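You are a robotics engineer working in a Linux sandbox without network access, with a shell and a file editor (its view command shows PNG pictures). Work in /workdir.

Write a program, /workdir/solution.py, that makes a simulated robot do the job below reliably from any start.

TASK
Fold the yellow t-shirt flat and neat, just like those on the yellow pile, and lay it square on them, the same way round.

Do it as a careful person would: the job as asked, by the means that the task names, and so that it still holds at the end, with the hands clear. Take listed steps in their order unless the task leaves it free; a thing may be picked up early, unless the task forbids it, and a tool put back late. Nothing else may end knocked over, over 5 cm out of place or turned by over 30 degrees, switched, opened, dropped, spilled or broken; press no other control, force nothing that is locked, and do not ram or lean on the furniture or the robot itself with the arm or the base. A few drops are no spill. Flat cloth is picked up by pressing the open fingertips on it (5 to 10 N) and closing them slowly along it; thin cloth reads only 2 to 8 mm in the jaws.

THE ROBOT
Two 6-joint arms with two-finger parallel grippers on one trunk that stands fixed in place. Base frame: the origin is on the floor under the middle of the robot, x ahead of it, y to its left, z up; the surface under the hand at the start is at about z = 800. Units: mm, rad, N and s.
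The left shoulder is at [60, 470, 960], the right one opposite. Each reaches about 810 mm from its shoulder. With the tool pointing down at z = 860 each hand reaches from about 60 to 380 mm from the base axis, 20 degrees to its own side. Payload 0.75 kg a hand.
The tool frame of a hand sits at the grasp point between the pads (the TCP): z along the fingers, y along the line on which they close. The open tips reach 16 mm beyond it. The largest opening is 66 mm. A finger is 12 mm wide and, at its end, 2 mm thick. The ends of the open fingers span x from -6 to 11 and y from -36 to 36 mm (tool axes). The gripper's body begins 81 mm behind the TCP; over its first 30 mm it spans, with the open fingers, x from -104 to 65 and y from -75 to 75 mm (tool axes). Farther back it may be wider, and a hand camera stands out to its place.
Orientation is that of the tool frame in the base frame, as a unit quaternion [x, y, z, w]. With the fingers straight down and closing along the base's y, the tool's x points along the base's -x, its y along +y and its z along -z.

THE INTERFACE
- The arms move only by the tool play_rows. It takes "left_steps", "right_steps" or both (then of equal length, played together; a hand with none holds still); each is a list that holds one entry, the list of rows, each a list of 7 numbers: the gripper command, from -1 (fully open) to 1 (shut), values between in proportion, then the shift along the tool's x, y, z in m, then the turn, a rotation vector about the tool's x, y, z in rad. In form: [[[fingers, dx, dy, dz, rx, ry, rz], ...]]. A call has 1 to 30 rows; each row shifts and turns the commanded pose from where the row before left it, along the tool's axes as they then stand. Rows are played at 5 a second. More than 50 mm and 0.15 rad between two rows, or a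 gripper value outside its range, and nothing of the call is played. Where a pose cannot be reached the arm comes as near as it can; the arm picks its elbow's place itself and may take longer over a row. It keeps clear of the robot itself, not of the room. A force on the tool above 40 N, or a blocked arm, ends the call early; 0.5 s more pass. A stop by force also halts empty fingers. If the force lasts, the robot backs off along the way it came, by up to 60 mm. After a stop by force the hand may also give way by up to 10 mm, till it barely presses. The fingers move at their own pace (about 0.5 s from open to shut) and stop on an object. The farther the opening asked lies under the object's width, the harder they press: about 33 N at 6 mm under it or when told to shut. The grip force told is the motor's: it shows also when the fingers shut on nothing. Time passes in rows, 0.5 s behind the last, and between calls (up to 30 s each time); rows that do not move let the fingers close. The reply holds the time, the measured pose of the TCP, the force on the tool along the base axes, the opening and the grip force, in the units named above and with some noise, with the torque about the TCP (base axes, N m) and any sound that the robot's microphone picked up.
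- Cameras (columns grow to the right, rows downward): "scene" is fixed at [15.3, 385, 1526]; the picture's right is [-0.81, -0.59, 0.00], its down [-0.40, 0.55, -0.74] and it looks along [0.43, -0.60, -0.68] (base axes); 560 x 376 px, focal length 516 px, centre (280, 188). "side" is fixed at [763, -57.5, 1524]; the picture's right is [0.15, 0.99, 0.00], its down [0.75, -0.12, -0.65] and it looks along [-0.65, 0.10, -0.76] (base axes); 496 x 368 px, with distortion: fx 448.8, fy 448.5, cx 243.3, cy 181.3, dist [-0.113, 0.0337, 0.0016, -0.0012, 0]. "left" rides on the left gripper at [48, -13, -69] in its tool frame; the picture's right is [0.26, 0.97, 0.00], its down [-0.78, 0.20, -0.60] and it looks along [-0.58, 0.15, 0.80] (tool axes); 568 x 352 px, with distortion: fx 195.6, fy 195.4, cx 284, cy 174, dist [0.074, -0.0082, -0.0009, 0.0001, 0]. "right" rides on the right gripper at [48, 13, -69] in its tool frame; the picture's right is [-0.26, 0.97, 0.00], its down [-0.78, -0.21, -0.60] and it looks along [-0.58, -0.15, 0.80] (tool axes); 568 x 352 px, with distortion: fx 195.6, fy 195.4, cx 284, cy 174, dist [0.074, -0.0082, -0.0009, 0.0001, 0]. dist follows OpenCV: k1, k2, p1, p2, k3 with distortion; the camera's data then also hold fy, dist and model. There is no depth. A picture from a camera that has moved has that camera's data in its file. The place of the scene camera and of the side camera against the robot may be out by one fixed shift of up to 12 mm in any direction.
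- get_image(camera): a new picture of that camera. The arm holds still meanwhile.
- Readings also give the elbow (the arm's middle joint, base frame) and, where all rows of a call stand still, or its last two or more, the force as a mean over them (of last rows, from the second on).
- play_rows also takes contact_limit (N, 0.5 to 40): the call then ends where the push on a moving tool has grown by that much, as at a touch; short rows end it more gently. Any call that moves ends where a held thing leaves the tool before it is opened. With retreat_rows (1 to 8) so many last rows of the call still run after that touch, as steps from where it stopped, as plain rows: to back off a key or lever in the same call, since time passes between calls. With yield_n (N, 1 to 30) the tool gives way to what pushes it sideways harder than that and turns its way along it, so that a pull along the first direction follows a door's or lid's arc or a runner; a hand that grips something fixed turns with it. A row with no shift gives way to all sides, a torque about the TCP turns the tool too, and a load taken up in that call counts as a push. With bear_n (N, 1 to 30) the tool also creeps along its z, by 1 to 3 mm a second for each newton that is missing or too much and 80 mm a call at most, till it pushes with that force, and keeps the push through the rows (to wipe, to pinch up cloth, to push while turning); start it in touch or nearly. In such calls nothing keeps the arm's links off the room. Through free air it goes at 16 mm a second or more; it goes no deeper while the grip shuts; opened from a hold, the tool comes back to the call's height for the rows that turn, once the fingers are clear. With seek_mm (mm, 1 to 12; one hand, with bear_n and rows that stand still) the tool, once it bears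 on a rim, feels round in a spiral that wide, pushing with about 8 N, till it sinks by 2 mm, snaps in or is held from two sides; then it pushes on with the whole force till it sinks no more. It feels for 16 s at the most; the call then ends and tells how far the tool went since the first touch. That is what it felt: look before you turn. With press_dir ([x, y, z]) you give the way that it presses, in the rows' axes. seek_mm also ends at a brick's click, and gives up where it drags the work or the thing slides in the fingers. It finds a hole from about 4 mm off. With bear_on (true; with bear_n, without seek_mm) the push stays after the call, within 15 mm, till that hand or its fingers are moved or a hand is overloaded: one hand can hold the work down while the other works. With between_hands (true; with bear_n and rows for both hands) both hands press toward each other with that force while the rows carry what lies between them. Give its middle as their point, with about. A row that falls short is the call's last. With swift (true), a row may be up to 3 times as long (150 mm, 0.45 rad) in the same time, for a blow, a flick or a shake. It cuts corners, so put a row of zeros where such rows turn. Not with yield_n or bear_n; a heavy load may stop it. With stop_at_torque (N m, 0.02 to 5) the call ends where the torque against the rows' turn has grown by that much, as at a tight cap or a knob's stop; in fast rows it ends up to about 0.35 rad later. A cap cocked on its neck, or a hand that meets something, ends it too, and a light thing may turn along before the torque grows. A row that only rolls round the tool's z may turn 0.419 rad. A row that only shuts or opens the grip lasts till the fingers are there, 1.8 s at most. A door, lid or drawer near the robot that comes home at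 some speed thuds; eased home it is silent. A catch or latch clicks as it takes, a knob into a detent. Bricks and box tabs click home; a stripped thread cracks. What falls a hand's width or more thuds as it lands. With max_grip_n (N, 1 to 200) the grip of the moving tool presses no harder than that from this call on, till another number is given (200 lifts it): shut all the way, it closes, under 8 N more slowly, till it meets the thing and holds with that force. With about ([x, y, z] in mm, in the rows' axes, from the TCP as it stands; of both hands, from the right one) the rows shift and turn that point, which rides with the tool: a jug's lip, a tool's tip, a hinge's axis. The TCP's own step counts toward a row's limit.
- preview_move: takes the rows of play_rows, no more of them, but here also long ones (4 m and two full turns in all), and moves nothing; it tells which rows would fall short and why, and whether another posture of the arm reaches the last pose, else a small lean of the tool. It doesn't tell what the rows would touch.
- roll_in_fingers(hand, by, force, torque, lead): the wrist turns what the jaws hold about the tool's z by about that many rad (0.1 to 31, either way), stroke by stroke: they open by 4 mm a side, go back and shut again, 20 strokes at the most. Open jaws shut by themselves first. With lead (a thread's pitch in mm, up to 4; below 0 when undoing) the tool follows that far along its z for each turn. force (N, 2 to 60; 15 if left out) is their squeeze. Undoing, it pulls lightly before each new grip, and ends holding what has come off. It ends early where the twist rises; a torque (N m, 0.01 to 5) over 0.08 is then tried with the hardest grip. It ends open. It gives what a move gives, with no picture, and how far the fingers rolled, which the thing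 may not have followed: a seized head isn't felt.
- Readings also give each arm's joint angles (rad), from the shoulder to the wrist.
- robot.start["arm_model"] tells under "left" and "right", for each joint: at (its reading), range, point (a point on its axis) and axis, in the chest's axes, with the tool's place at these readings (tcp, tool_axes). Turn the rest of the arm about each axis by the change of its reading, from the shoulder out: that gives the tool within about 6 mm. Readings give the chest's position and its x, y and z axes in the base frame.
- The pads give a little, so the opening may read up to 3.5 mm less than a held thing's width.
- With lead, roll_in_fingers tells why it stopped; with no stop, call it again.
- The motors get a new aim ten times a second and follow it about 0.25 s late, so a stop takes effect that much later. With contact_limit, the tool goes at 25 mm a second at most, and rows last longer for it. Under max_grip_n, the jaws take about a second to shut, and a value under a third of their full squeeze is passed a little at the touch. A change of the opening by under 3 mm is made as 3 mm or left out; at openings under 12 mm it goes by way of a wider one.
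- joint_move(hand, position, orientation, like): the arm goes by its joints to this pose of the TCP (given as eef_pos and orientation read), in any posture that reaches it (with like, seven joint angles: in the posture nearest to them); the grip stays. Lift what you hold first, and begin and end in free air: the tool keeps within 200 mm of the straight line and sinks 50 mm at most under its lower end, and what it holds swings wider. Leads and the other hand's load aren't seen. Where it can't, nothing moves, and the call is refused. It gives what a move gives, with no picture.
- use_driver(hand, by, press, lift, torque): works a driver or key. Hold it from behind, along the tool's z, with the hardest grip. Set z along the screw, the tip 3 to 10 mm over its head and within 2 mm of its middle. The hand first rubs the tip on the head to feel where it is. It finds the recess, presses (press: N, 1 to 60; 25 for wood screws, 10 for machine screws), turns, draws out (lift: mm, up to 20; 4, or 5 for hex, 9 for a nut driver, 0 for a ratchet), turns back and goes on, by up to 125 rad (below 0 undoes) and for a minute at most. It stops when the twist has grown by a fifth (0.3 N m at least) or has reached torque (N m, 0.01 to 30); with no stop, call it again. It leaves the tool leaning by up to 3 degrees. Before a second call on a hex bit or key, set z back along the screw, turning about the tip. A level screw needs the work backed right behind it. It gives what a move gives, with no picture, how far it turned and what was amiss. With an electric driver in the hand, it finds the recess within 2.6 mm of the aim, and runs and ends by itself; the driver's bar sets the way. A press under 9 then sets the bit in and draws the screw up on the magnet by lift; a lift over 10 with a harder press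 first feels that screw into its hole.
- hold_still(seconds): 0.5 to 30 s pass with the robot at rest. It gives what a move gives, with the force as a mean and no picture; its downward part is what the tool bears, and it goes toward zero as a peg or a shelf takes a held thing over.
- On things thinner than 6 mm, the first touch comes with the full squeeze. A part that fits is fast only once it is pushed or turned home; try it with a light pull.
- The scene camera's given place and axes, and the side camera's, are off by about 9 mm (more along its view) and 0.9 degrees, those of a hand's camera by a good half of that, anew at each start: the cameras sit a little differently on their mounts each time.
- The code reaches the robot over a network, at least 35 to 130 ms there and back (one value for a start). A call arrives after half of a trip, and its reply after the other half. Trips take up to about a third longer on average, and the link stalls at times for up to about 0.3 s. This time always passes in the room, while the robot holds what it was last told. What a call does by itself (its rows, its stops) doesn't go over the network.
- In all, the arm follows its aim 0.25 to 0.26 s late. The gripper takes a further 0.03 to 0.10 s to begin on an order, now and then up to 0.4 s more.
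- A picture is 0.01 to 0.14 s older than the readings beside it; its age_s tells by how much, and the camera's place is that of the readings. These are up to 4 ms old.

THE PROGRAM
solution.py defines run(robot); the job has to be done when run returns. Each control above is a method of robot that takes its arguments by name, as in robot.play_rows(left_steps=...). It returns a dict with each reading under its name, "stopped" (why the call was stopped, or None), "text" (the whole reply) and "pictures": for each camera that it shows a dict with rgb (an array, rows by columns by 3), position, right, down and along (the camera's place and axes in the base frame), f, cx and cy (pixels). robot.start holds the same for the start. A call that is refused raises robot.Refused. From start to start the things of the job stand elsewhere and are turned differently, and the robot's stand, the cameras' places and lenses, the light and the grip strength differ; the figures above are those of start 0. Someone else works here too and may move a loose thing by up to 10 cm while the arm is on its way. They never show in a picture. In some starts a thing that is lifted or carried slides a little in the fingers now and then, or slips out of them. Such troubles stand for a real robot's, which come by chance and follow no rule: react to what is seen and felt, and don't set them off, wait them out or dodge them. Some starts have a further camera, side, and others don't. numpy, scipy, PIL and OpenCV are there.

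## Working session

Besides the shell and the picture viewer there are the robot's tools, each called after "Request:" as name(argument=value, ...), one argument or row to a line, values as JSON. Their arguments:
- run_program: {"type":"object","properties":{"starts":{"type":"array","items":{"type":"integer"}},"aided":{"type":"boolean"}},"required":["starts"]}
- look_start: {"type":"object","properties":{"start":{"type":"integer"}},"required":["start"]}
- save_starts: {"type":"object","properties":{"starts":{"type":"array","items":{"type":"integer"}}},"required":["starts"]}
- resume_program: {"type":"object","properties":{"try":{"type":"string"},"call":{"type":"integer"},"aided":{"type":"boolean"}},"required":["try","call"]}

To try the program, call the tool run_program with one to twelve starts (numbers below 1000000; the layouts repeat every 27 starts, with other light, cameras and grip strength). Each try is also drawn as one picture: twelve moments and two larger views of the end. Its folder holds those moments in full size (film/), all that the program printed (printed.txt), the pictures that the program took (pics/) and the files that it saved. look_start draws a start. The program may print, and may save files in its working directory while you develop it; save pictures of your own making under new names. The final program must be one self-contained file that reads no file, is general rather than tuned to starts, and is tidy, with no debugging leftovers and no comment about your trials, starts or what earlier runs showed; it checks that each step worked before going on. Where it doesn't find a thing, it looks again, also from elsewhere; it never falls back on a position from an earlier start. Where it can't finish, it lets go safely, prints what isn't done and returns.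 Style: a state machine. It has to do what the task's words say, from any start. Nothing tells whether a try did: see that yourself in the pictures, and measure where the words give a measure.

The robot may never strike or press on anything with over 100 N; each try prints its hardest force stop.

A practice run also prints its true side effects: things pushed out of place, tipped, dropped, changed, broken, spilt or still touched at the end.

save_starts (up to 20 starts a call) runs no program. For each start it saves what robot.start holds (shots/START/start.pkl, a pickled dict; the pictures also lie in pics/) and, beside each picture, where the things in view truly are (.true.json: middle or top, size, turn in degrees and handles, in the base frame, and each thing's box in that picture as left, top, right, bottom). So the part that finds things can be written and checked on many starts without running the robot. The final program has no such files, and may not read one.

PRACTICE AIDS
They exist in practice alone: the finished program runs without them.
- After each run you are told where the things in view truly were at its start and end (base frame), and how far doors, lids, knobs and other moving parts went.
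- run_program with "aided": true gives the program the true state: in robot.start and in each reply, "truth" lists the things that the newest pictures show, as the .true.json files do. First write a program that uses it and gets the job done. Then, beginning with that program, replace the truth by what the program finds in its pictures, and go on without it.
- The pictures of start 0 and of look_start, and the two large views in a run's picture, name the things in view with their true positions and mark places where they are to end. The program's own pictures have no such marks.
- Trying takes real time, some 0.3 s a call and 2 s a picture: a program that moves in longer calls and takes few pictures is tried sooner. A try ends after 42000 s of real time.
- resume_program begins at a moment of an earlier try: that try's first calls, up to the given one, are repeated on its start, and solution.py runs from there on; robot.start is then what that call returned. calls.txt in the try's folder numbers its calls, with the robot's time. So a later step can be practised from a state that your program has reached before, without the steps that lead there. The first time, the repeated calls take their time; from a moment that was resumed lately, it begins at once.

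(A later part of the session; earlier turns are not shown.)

View /workdir/view/a.png

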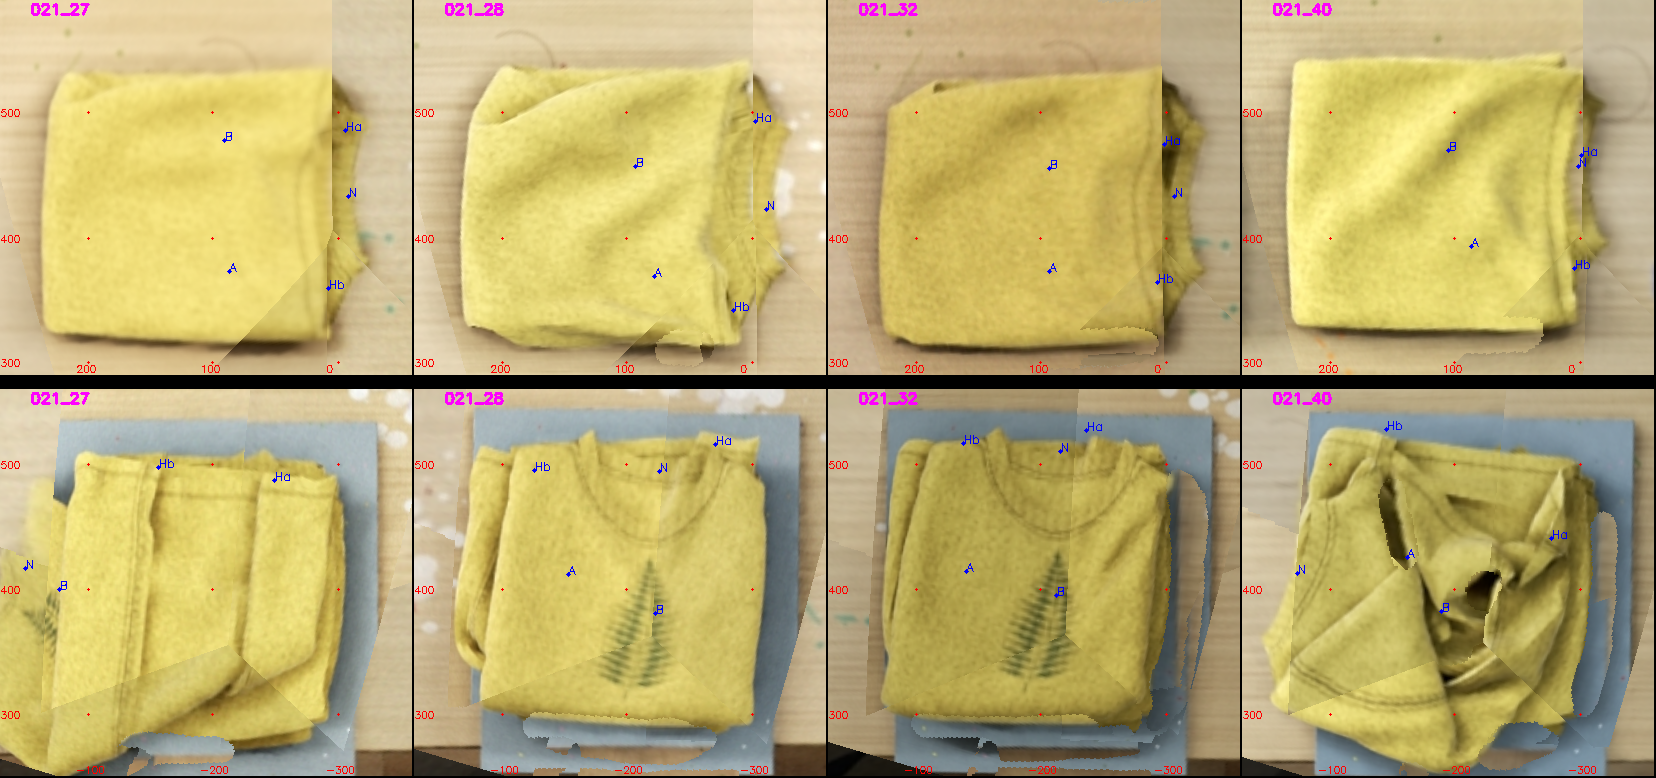

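```bash
cd /workdir && ls -l --time-style=full-iso runs/021_start*/log.txt | awk '{print $7}' | cut -c1-8 | tr '\n' ' '; echo; ls runs/021_start45/k*lay* runs/021_start48/k*lay* runs/021_start40/k*lay* | tr '\n' ' '; cat dev/r6.py dev/exp.py; cut -c1-170 runs/019_start9/log.txt | head -70
```

```text
14:55:37 14:57:46 14:53:14 14:57:05 14:50:03 15:16:51 15:14:55 15:13:52 
runs/021_start40/k052_lay_flat_side.png runs/021_start40/k054_lay_flat_side.png runs/021_start40/k058_lay_flat_side.png runs/021_start40/k069_lay_flat_side.png runs/021_start40/k071_lay_flat_side.png runs/021_start40/k075_lay_flat_side.png runs/021_start45/k047_lay_flat_side.png runs/021_start45/k049_lay_flat_side.png runs/021_start45/k053_lay_flat_side.png runs/021_start45/k064_lay_flat_side.png runs/021_start45/k066_lay_flat_side.png runs/021_start45/k070_lay_flat_side.png runs/021_start45/k081_lay_flat_side.png runs/021_start45/k083_lay_flat_side.png runs/021_start45/k087_lay_flat_side.png runs/021_start45/k098_lay_flat_side.png runs/021_start45/k100_lay_flat_side.png runs/021_start45/k104_lay_flat_side.png runs/021_start48/k049_lay_flat_side.png runs/021_start48/k051_lay_flat_side.png runs/021_start48/k055_lay_flat_side.png runs/021_start48/k063_lay_flat_side.png runs/021_start48/k065_lay_flat_side.png runs/021_start48/k069_lay_flat_side.png runs/021_start48/k208_lay_flat_side.png def tips(spot, way, yaw, lean, span, tilt, z):
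    pose = Pose(*spot, z, yaw, *(lean - way * tilt), span)
    edge, jaw, _ = pose.frame[1].T
    corner = edge * (2.5 - 8.5 * np.clip(edge[2] / 0.15, -1, 1))
    half = jaw * np.sign(jaw[:2] @ way) * span / 2
    return pose.moved(half[:2] - corner[:2], -corner[2] - half[2])
def run(robot):
    job = Job(robot); restore(job); arms = job.arms; DEV['state'] = 'x'; pack = job.box
    a = pack.along
    def spot(hand, inset, back):
        side = -left_of(a) * SIDE[hand]
        return job.shirt.end(a, job.corner_line(a, side, inset)) - a * back
    exec(open('/workdir/dev/exp.py').read(), globals(), L := dict(locals())); plan = L['plan']
    def pose(hand, i, rise=0.0):
        s, way, yaw, lean, steps = plan[hand]; span, tilt, inward, press = steps[i]
        p = tips(s - way * inward, way, yaw, np.array(lean, float), span, tilt, TABLE)
        return p.moved(rise=rise) if rise else p.moved(-outward(hand, p.place) * 0.4 * press, -press)
    def snap(*more):
        for c in HANDS + more: peek(arms, c)
    LOG({h: plan[h][0] for h in HANDS})
    arms.to({h: pose(h, 0, 85) for h in HANDS}, FAST).to({h: pose(h, 0, 45) for h in HANDS}).play()
    arms.to({h: pose(h, 0) for h in HANDS}, SLOW).play(pressing=True); snap()
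    for i in range(1, len(plan['left'][4])):
        arms.to({h: pose(h, i) for h in HANDS}, rows=2).play(pressing=True); snap()
    arms.shift(HANDS, rise=60.0).play(); snap('scene')
    arms.shift(HANDS, -a * 40, rise=130.0).play(); snap('scene', 'side')
steps = [(46, 10, 0, 8), (32, 15, 2, 8), (18, 22, 5, 8), (0, 24, 7, 8)]
plan = {'left': (spot('left', 27, 38), left_of(a) * -1, -90 - 2, (0, 0), steps),
        'right': (spot('right', 24, 31), a, -2, (22, 0), steps)}
restored /workdir/runs/018_start9/s122_turn_over.pk 0.0
{'left': array([335.1, -12. ]), 'right': array([506.2,  -9.2])}
  #123 rows=7 t=163.3 dt=2.1 wall=6
      l [312, -14, 849, -92, 10, 0] err=[-1.8  2.6 -3.2] F=[-1.3  3.   0.3] open=45.8
      r [516, -33, 853, -2, 22, 10] err=[-0.9 -0.5  1.8] F=[-0.1  0.1  1.1] open=46.0   
  #124 rows=3 t=164.5 dt=1.2 wall=19
      l [311, -11, 796, -92, 10, 0] err=[ 0.9 -4.3 10.8] F=[-2.4  2.6 18.6] open=46.0
      r [514, -35, 800, -2, 22, 10] err=[2.9 3.8 9.5] F=[-5.2 -3.8 14.7] open=46.5   
  #127 rows=2 t=165.9 dt=1.4 wall=55
      l [320, -11, 796, -92, 15, 0] err=[-8.5 -4.9 10.7] F=[-10.7   9.8  23.3] open=33.3
      r [514, -26, 800, -2, 22, 15] err=[ 3.7 -0.1  9.4] F=[-3.9 -4.5 12.9] open=32.8   
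  #130 rows=2 t=167.4 dt=1.5 wall=93
      l [330, -11, 795, -92, 22, -1] err=[-11.9  -6.7  10.7] F=[-1.   3.7  5.6] open=17.7
      r [515, -16, 799, -2, 23, 22] err=[ 5.3  1.6 10. ] F=[-1.8 -3.   0.6] open=19.2 ['stopped in row 2 (right hand): the held thing left the tool; the commanded pose is
  #131 rows=1 t=168.2 dt=0.8 wall=115   
  #134 rows=2 t=169.5 dt=1.3 wall=151
      l [340, -12, 792, -92, 24, -1] err=[-3.8 -8.2 15.7] F=[-3.2  2.4  9.3] open=4.7
      r [514, -6, 796, -2, 23, 24] err=[ 5.  -1.2 16.5] F=[-3.  -5.2  9.3] open=5.2   
  #137 rows=2 t=171.2 dt=1.7 wall=195
      l [340, -12, 852, -92, 24, -1] err=[-1.7 -5.2  4.1] F=[-0.1  0.2 -2.1] open=4.7
      r [514, -6, 856, -2, 23, 24] err=[1.  2.5 9. ] F=[ 2.3  3.3 -0.8] open=4.4   
  #141 rows=3 t=172.9 dt=1.7 wall=232
      l [342, 28, 982, -92, 24, -1] err=[-1.6  0.2  4.3] F=[-0.3 -0.1 -1.8] open=4.7
      r [515, 34, 986, -2, 23, 24] err=[-0.4  1.4  4.4] F=[-3.9 -5.7 -1.3] open=4.4   
```

```bash
cd /workdir; ls; wc -l src/*.py dev/*.py
```

```text
__pycache__
dev
pics
runs
shots
solution.py
src
start0
tools
view
   127 src/a_geom.py
   139 src/b_view.py
   276 src/c_sight.py
   367 src/d_arms.py
   520 src/e_job.py
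    19 dev/cam.py
    34 dev/d3.py
    12 dev/d4.py
    16 dev/e1.py
    13 dev/e2.py
    27 dev/e3.py
    44 dev/e4.py
     3 dev/exp.py
    88 dev/hooks.py
    18 dev/kin.py
   107 dev/lib0.py
    10 dev/r1.py
    27 dev/r2.py
    30 dev/r3.py
    19 dev/r4.py
    19 dev/r5.py
    26 dev/r6.py
    10 dev/r7.py
  1951 total
```

```bash
cd /workdir; sed -n 1,420p src/e_job.py
```

```text
# ---------------------------------------------------------------- the job

FOLDED_WIDTH, FOLDED_LENGTH = 215.0, 244.0
FLAP = (BODY_WIDTH - FOLDED_WIDTH) / 2
PILE_TOP = TABLE + 50
TIME_LIMIT, MOST_TROUBLES = 900.0, 16

# Where the hands hold a side (in its own axes), and how far inside the side folds they hold an end.
CORNER_HOLD, CUFF_HOLD = np.array([20.0, -26.0]), CUFF_TOP - (7.0, 29.0)
INSET = 24.0
# Laying a shirt that hangs by one side; first the hem's hand, then the cuff's.
# Drawing it over the bench: how far the hands are short of where it lies flat, and how high.
DRAW = (((320, 520), (320, 520)), ((530, 495), (530, 495)), ((520, 370), (520, 370)), ((375, 270), (375, 270)),
        ((210, 165), (205, 200)), ((51, 140), (96, 215)))
# Folding that side in: how far the hands are beyond the fold, and how high.
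TUCK = (((-2, 78), (38, 138)), ((3, 46), (5, 122)), ((-13, 37), (-60, 90)), ((-29, 26), (-113, 30)))
# Laying the folded shirt: the hands' distance from its fold and their height, as shares of its length, and how far it is over.
LAY = ((0.02, 0.97, 0.5), (0.28, 0.8, 0.6), (0.58, 0.55, 0.72), (0.84, 0.3, 0.85), (1.0, 0.13, 0.95))


def farthest_left(x):
    """How far to the left the right hand can hold cloth up."""
    return SHOULDER['right'][1] + np.sqrt(765.0 ** 2 - (x - SHOULDER['right'][0]) ** 2)


def skew_of(along):
    """How far a shirt is turned from lying across the bench with its collar to the right."""
    return wrap(heading(along) + 90)


class Job:
    """The state machine: each state is a method that returns the next one's name, or raises Trouble."""

    def __init__(self, robot):
        self.arms = Arms(robot)
        self.edge = None
        self.shirt = self.box = self.side = self.cuff = None
        self.board = self.home = self.pile = None
        self.tucked = self.fetched = self.stacked = False
        self.lays = self.troubles = 0
        self.missed = []

    def run(self):
        state = 'calibrate'
        while state != 'done':
            state = self.step(state)

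    def step(self, state):
        if state != 'give_up' and not self.stacked and self.arms.reading['time_s'] > TIME_LIMIT:
            return 'give_up'
        try:
            return getattr(self, state)()
        except Trouble as trouble:
            print(f'{state}: {trouble}')
            self.arms.forget_queue()
            self.troubles += 1
            return 'recover' if self.troubles < MOST_TROUBLES else 'give_up'

    # ------------------------------------------------------------ looking

    def survey(self, thorough=False):
        """Looks at the work area, from a second place too where the shirt's outline is hidden."""
        views = []
        for stand in (mirrored(self.edge - 10, 135, 1165, 0, 3), mirrored(self.edge + 110, 200, 1115, -90, 5)):
            views += self.arms.views(stand)
            patches = self.shirt_patches(views)
            if patches and patches[0].hidden < 0.01 and not thorough:
                break
        return self.find_shirt(views)

    def circle(self, hand, place, z, count=3):
        """Views of a place from up to three sides."""
        side = SIDE[hand]
        stands = ((-110.0, 0.0, 0.0), (10.0, 75.0, -90.0), (10.0, -35.0, 80.0))[:count]
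        return [self.arms.views({hand: placed(hand, min(place[0] + dx, 560.0), place[1] + side * dy, z, side * yaw)})[0]
                for dx, dy, yaw in stands]

    def shirt_patches(self, views):
        """The cloth on the bench, leaving out the pile and what it hides."""
        pile = Box(self.board.point(0.0, -60.0), self.board.along, BOARD_LENGTH + 80, BOARD_WIDTH + 90)
        return Sight(views, Grid(self.edge - 40, self.edge + 540, -520, 460, 2.0)).patches(outside=pile)

    def find_shirt(self, views):
        patches = self.shirt_patches(views)
        if not patches:
            raise Trouble('the shirt is not in view')
        self.shirt = patches[0]
        return self.shirt

    def find_pile(self, near, top=PILE_TOP - 6):
        """Finds the board and the outline of what lies on it, looking from farther up where it has to."""
        self.arms.to({'left': placed('left', self.edge + 20, 440, 1100)}, FAST)
        for height in (1150.0, 1240.0):
            views = self.circle('right', near, height)
            grid = Grid(self.edge - 100, 850, near[1] - 330, near[1] + 330, 2.0)
            board, match = find_board(views, grid)
            patches = Sight(views, grid, top).patches()
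            if match > 0.35 and patches:
                self.board = board
                return min(patches, key=lambda patch: np.linalg.norm(patch.centre - board.centre))
        raise Trouble('the pile is not in view')

    def shows_print(self, views, place, height):
        patches = Sight(views, Grid(place[0] - 160, place[0] + 160, place[1] - 160, place[1] + 160, 2.0), height).patches()
        return bool(patches) and patches[0].print_near(place, 70)[1] > 0.035

    # ------------------------------------------------------------ spreading the shirt

    def calibrate(self):
        """Looks over the bench from many sides: this tells the arms' offsets, the bench's edge, the pile and the shirt."""
        stands = [(310, 135, 1165, 0, 10), (420, 200, 1090, -90, 0), (420, 200, 1190, -165, 30),
                  (460, 160, 1000, -30, 0), (400, 240, 1060, 50, 0), (380, 560, 1090, 0, 0)]
        aside = 25 * (self.troubles % 3)
        views = [view for x, y, z, *turned in stands for view in self.arms.views(mirrored(x, y + aside, z + aside, *turned))]
        self.arms.calibration = Calibration()
        if self.arms.calibration.solve(views) < 300:
            raise Trouble('the pictures of the bench do not agree')
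        self.board, match = find_board(views, Grid(250, 850, -900, -250, 2.0))
        if match < 0.35:
            raise Trouble('the pile is not in view')
        self.edge = find_edge(views[:8])
        self.find_shirt(views)
        return 'hang_out'

    def handle(self):
        """Where to pick the crumpled shirt up: a cuff if one is known, else the flap that sticks out most."""
        shirt, toward = self.shirt, -outward('right', self.shirt.centre)
        flaps = [(end, way) for end, way, _ in shirt.flaps()]
        if self.cuff is not None:
            flaps.sort(key=lambda flap: np.linalg.norm(flap[0] - self.cuff) > 70)
        for end, way in flaps + [(shirt.tip(toward), toward)]:
            grasp = Grasp(end - way * 40, way, span=60.0)
            fresh = all(np.linalg.norm(end - missed) > 40 for missed in self.missed)
            if fresh and grasp.spot[0] > self.edge + 10 and pinch_options('right', grasp):
                self.missed.append(end)
                return grasp
        self.missed = []
        raise Trouble('no part of the shirt is within reach')

    def hang_out(self):
        """Lifts the shirt with the right hand and trails its lowest tip out on the bench."""
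        arms, hand = self.arms, 'right'
        arms.to({'left': placed('left', self.edge + 60, 330, 1100)}, FAST)
        self.find_shirt(self.circle(hand, np.minimum(self.shirt.centre, (np.inf, 80.0)), 1070.0))
        grasp = self.handle()
        pinch(arms, {hand: grasp}, hover=60.0)
        self.missed, self.cuff, self.lays = [], None, 0
        x = self.edge + 150
        yaw = comfortable(hand, (x, -120), arms.goal[hand].yaw - 40 - heading(grasp.way))
        arms.shift([hand], rise=150.0, speed=FAST)
        arms.to({hand: placed(hand, x, -60, 1180, yaw, 30, SHUT)}, FAST)
        arms.to({hand: placed(hand, x, 30, 1375, yaw, 80, SHUT)}, FAST).wait(2).play()
        check_hold(arms, [hand])
        for y, z, lean in ((-60, 1320, 65), (-200, 1200, 40), (-330, 1075, 15)):
            arms.to({hand: placed(hand, x, y, z, yaw, lean, SHUT)}, STEADY + 80)
        return 'take_tail'

    def take_tail(self):
        """Pinches the trailing tip with the left hand."""
        views = self.circle('left', (self.edge + 150, 40), 1060.0, 2)
        check_hold(self.arms, ['right'])
        tail = self.find_shirt(views)
        tip = tail.tip(LEFT)
        way = unit(tip - tail.around(tip, 70).mean(0))
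        pinch(self.arms, {'left': Grasp(tip - way * 32, way)})
        check_hold(self.arms, HANDS)
        return 'spread'

    def spread(self):
        """Draws the shirt taut between the hands and lays it away from the robot."""
        arms = self.arms

        def hold(ahead, height, half, slant=0.0):
            return {hand: placed(hand, self.edge + ahead + SIDE[hand] * slant, SIDE[hand] * half, TABLE + height, 0, 10, SHUT)
                    for hand in HANDS}

        arms.shift(['left'], rise=60.0)
        arms.to(hold(130, 310, 205), FAST)
        for half in np.arange(246.0, 290.0, 14.0):
            arms.to(hold(90, 390, half), FAST).wait(2).play()
            check_hold(arms, HANDS)
            pull = (arms.force('right')[1] - arms.force('left')[1]) / 2
            if pull > 6.5:
                half -= pull - 4.0
                break
        nearer = 0.3 * max(self.edge - 270, 0.0)
        for ahead, height in ((-35, 365), (90, 255), (245, 160), (355, 32)):
            arms.to(hold(ahead - nearer, height, half, 18.0), STEADY + 60)
        let_go(arms, {hand: LEFT * SIDE[hand] for hand in HANDS}).play()
        return 'assess'

    def free_sides(self):
        """The sides of the shirt that lie free, by their sleeve's outline or else by the hem's."""
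        sides = [side for side in find_sides(self.shirt, SIDE_LINE, ARMPIT[0]) if side.misfit < 8]
        hem = find_sides(self.shirt, HEM_LINE, 180.0)[0]
        if hem.misfit < 9:
            sides += [hem, hem.opposite()]
        return sides

    def assess(self):
        """Looks how the shirt lies and picks the step that brings it on."""
        self.survey(thorough=self.tucked)
        tucked, self.tucked = self.tucked, False
        sides = self.free_sides()
        handy = [side for side in sides if -100 < skew_of(side.along) < 120
                 and all(pinch_options(*grasp) for grasp in self.side_grasps(side).items())]
        if not handy or self.lays > 5:
            self.cuff = min((side.place(CUFF_TOP) for side in sides), key=lambda cuff: cuff[0] + cuff[1], default=None)
            return 'hang_out'
        self.side = handy[0]
        return 'fold_near' if tucked and self.lies_smooth() else 'lay_flat'

    def side_grasps(self, side):
        """How to take a side: the left hand by its hem corner, the right one by its cuff."""
        shirt, skew = self.shirt, skew_of(side.along)
        corner = shirt.tip(unit(side.out - side.along), side.origin, 70)
        cuff = shirt.tip(unit(side.out + 0.22 * side.along), side.place(CUFF_TOP - (30, 0)), 100)
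        way = unit(cuff - shirt.around(cuff, 50).mean(0))
        depth = np.clip((self.edge + 12 - cuff[0]) / max(-way[0], 0.1), 30, 55)
        askew = (-20, 90) if left_of(side.out) @ side.along < 0 else (-90, 20)
        return {'left': Grasp(corner + side.place(CORNER_HOLD) - side.origin, side.out, skew - 90, askew=askew),
                'right': Grasp(cuff - way * depth, way, skew + (90 if skew < 45 else -90))}

    def lay_flat(self):
        """Hangs the shirt by one side and draws it over the bench; if it comes to lie face down, that side is folded in."""
        arms = self.arms
        self.lays += 1
        pinch(arms, self.side_grasps(self.side))
        yaws = {hand: arms.goal[hand].yaw - skew_of(self.side.along) for hand in HANDS}
        fold = min(self.edge + 376, 712.0)
        side = Side(np.array([fold + FLAP, 188.0]), -LEFT, AHEAD, 0.0)
        flat = dict(zip(HANDS, side.place([CORNER_HOLD, CUFF_HOLD])))
        ahead = left_of(unit(flat['right'] - flat['left']))

        def drawn(row):
            return {hand: Pose(*(flat[hand] - ahead * short), TABLE + height, yaws[hand], 20.0, 0.0, SHUT)
                    for hand, (short, height) in zip(HANDS, row)}

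        arms.shift(HANDS, rise=70.0)
        arms.to(drawn([(280, 290)] * 2), FAST).to(drawn(DRAW[0]), FAST).wait(2).play()
        check_hold(arms, HANDS)
        for row in DRAW[1:]:
            arms.to(drawn(row), STEADY + 60)
        arms.wait().play()
        check_hold(arms, HANDS)
        face_up = self.shows_print([arms.view(hand) for hand in HANDS], side.place(PRINT), TABLE + 10)
        for row in TUCK[:2] if face_up else TUCK:
            arms.to({hand: Pose(fold + beyond, flat[hand][1], TABLE + height, yaws[hand], 30.0, 0.0, SHUT)
                     for hand, (beyond, height) in zip(HANDS, row)}, STEADY, 2)
        arms.wait().play()
        check_hold(arms, HANDS)
        release_flap(arms, AHEAD if face_up else -AHEAD).play()
        self.tucked = not face_up
        return 'assess'

    # ------------------------------------------------------------ folding

    def far_fold(self):
        """The far fold as a side: its end at the hem and its direction; its misfit tells how crooked it is."""
        side, along = self.side, np.arange(30.0, 410.0, 10.0)
        depth = self.shirt.profile(-side.out, side.origin, along * (left_of(-side.out) @ side.along))
        slope, level = np.polyfit(along, depth, 1)
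        way = unit(side.along - slope * side.out)
        return Side(side.place((0.0, -level)), way, left_of(way), np.abs(depth - level - slope * along).max())

    def neck_inset(self, fold):
        """How far the neck is from the far fold, and how far the outline there is from a collar's."""
        neck, misfit = find_neck(self.shirt, fold.along, fold.place((380.0, -FOLDED_WIDTH / 2)))
        return -fold.local(neck)[1], misfit

    def lies_smooth(self):
        """Whether the outline is that of a flat shirt whose far side is folded in as far as it should be."""
        fold = self.far_fold()
        inset, collar = self.neck_inset(fold)
        depths = -fold.local(self.side.place([(0.0, 0.0), ARMPIT]))[:, 1]
        hem = self.shirt.profile(-fold.along, fold.place((60.0, 0.0)), np.arange(15.0, depths[0] - 12, 5.0))
        slant = np.ptp(hem) if len(hem) else np.inf
        LOG('   smooth', np.round([self.side.misfit, skew_of(fold.along), fold.misfit, inset, collar, *depths, slant, self.shirt.box(fold.along).length], 1))
        return (abs(skew_of(fold.along)) < 25 and fold.misfit < 18 and collar < 7 and abs(inset - FOLDED_WIDTH / 2 - 5) < 24
                and np.abs(depths - BODY_WIDTH + FLAP).max() < 40 and slant < 40)

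    def fold_near(self):
        """Draws the shirt nearer and square to the bench, and folds the near side in."""
        arms, fold = self.arms, self.far_fold()
        width = np.clip(2 * self.neck_inset(fold)[0] - 6, FOLDED_WIDTH - 3, FOLDED_WIDTH + 9)
        spots = {hand: fold.local(spot) for hand, spot in pinch(arms, self.side_grasps(self.side)).items()}
        far = max(self.edge + 235, 540.0)
        drawn = {hand: Pose(far + spots[hand][1], 130 + spots['left'][0] - spots[hand][0], TABLE + 25 + 20 * (hand == 'right'),
                            arms.goal[hand].yaw - skew_of(fold.along), grip=SHUT) for hand in HANDS}
        arms.shift(HANDS, rise=32.0)
        arms.to(drawn, STEADY - 60).wait().play()
        check_hold(arms, HANDS)
        flap = {hand: -spots[hand][1] - width for hand in HANDS}
        line = {hand: arms.actual(hand).x + flap[hand] for hand in HANDS}
        for share, height, lean in ((-0.5, 0.6, 0), (0.1, 0.75, -10), (0.65, 0.48, -25), (1.0, 0.0, -30)):
            arms.to({hand: drawn[hand]._replace(x=line[hand] + share * flap[hand], z=TABLE + 27 + height * flap[hand], lean_x=lean,
                                                yaw=folded_over(drawn[hand], AHEAD) if share > 0 else drawn[hand].yaw)
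                     for hand in HANDS}, STEADY, 2)
        arms.wait().play()
        check_hold(arms, HANDS)
        release_flap(arms, AHEAD).play()
        return 'check_strip'

    def is_square(self, length, slack):
        """Whether the shirt lies across the bench and fills a rectangle of this length and of the pile's width."""
        box = self.box = self.survey(thorough=True).box(-LEFT)
        LOG('   square', box.centre, np.round([skew_of(box.along), box.length, box.width, 100 * self.shirt.area / box.length / box.width], 1))
        return (abs(box.length - length) < slack and abs(box.width - FOLDED_WIDTH - 5) < 24
                and self.shirt.area > 0.85 * box.length * box.width and abs(skew_of(box.along)) < 20)

    def check_strip(self):
        return 'fold_half' if self.is_square(BODY_LENGTH, 30) else 'assess'

    def corner(self, way, across):
        """The point of an end of the strip or pack that lies a little inside one of its sides."""
        side = self.shirt.end(across, self.box.centre + way * (self.box.length / 2 - 40))
        return self.shirt.end(way, side - across * INSET)

    def fold_half(self):
        """Lifts the hem by its corners, which draws the strip to the left, and lays it on the shoulders."""
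        arms, way, far = self.arms, -self.box.along, left_of(self.box.along)
        spots = pinch(arms, {'left': Grasp(self.corner(way, far) - way * 19, way, 0, 45.0, (0, 0), 6.0, 6.0),
                             'right': Grasp(self.corner(way, -far) - way * 19, way, 0, 45.0, (20, 40), 0.0, 6.0)})
        middle, line = (spots['left'] + spots['right']) / 2, spots['left'] - spots['right']
        xs = {hand: middle[0] + SIDE[hand] * (np.linalg.norm(line) + 3) / 2 for hand in HANDS}
        held = {hand: arms.goal[hand]._replace(yaw=arms.goal[hand].yaw - heading(line)) for hand in HANDS}
        top = farthest_left(xs['right'])

        def hold(y, height, share):
            return {hand: pose.at((xs[hand], y), TABLE + height, yaw=pose.yaw + share * (folded_over(pose, LEFT) - pose.yaw))
                    for hand, pose in held.items()}

        arms.shift(HANDS, rise=40.0)
        arms.to(hold((middle[1] + top) / 2, 170, 0.3)).to(hold(top, 315, 0.5)).wait().play()
        check_hold(arms, HANDS)
        for back, height, share in ((0, 255, 0.5), (70, 180, 0.6), (130, 125, 0.8)):
            arms.to(hold(top - back, height, share), STEADY - 40)
        arms.wait().play()
        check_hold(arms, HANDS)
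        grid = Grid(xs['right'] - 40, xs['left'] + 40, top - 340, top - 160, 2.0)
        seen = Sight([arms.view(hand) for hand in HANDS], grid).patches(1500.0)
        collar = seen[0].outline[:, 1].min() if seen else top - 258
        LOG('   collar', collar, 'expected', top - 258)
        arms.to(hold(collar + 74, 85, 0.9), SLOW + 40).to(hold(collar + 36, 54, 1.0), SLOW).wait().play()
        check_hold(arms, HANDS)
        release_flap(arms, -LEFT).play()
        return 'check_pack'

    def check_pack(self):
        if self.is_square(FOLDED_LENGTH + 3, 24):
            return 'fetch_pile'
        return 'clear_pile' if self.fetched else 'assess'

    # ------------------------------------------------------------ stacking

    def slide_board(self, centre, angle):
        """Pushes the board by its edges, with the open fingertips, until it lies at a place."""
        arms, hand = self.arms, 'right'
        for _ in range(6):
            board = self.board
            miss, twist = centre - board.centre, wrap(angle - heading(board.along))
            if np.linalg.norm(miss) < 20 and abs(twist) < 14:
                return
            normal, depth = max(((way * sign, size / 2) for way, size in ((board.along, board.length), (left_of(board.along), board.width))
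                                 for sign in (1, -1)), key=lambda edge: edge[0] @ miss)
            twist = np.clip(twist, -np.linalg.norm(miss) / 16, np.linalg.norm(miss) / 16)
            slant = np.clip(wrap(heading(miss) - heading(normal) - twist / 2), -20, 20)
            way = direction(heading(normal) + twist / 2 + slant)
            travel = miss @ way
            aside = -depth * np.tan(np.radians(slant)) - 12000 * np.radians(twist) / travel

            def behind(share, gap, height):
                facing = direction(heading(normal) + share * twist)
                place = board.centre + way * share * travel - facing * (depth + 8 + gap) + left_of(facing) * aside
                return {hand: Pose(*place, TABLE + height, wrap(heading(normal), 180) + share * twist)}

            arms.to(behind(0, 16, 130), FAST).to(behind(0, 16, 30)).to(behind(0, 16, 3), SLOW).to(behind(0, -4, 3), SLOW / 2)
            arms.to(behind(1, -6, 3), SLOW).to(behind(1, 20, 8), SLOW).to(behind(1, 20, 130), FAST).play()
            self.pile = self.find_pile(board.centre + way * travel).box(self.board.along)
        raise Trouble('the board with the pile does not go to its place')

    def fetch_pile(self):
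        """Slides the board with the pile to where both hands reach it."""
        self.pile = self.find_pile(self.board.centre).box(self.board.along)
        if not self.fetched:
            self.home, self.fetched = self.board, True
        self.slide_board(np.array([max(self.edge + 90, 400.0), self.shirt.outline[:, 1].min() - 50 - BOARD_WIDTH / 2]), 0.0)
        return 'stack'

    def stack(self):
        """Lifts the folded shirt by the corners of its open end and lays it on the pile, face up."""
        arms, pack, pile = self.arms, self.box, self.pile
        far = left_of(pack.along)
        near = self.shirt.end(-far, self.corner(pack.along, -far) - pack.along * 38)
        spots = pinch(arms, {'left': Grasp(near + far * 27, -far, -90, 46.0, (0, 0), 10.0, -7.0),
                             'right': Grasp(self.corner(pack.along, far) - pack.along * 31, pack.along, 0, 46.0, (0, 20), 10.0, -7.0)})
        spots = {'left': spots['left'] + far * 5, 'right': spots['right'] - pack.along * 5}
        middle, line = (spots['left'] + spots['right']) / 2, spots['left'] - spots['right']
        hang = pack.length / 2 + (middle - pack.centre) @ pack.along
        fold = pile.point(8 - pack.length / 2, -(middle - pack.centre) @ far)
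        twist = wrap(heading(left_of(pile.along)) - heading(line))
        held = dict(arms.goal)

        def hold(place, z, turned, flipped):
            across = direction(heading(line) + twist * turned)
            half = across * (np.linalg.norm(line) / 2 + 6)
            left = held['left'].at(place + half, z, yaw=held['left'].yaw + twist * turned + 180 * flipped)
            right = held['right'].at(place - half, z + 24 * max(flipped - 0.5, 0), yaw=held['right'].yaw + twist * turned)
            return {'left': left.leaning(-across * min(30 + 80 * flipped, 62)),
                    'right': right.leaning(left_of(across) * 66 * (flipped - 0.45))}

        arms.shift(HANDS, rise=45.0)
        arms.to(hold(middle - pack.along * 45, TABLE + 170, 0.1, 0.3)).to(hold(middle - pack.along * 45, PILE_TOP + hang + 50, 0.3, 0.5))
        arms.to(hold(fold - pile.along * 8, PILE_TOP + hang + 35, 1.0, 0.5), STEADY - 60).wait(2).play()
        check_hold(arms, HANDS)
        for ahead, height, flipped in LAY:
            arms.to(hold(fold + pile.along * ahead * hang, PILE_TOP + height * hang, 1.0, flipped), SLOW + 20)
        arms.wait().play()
```

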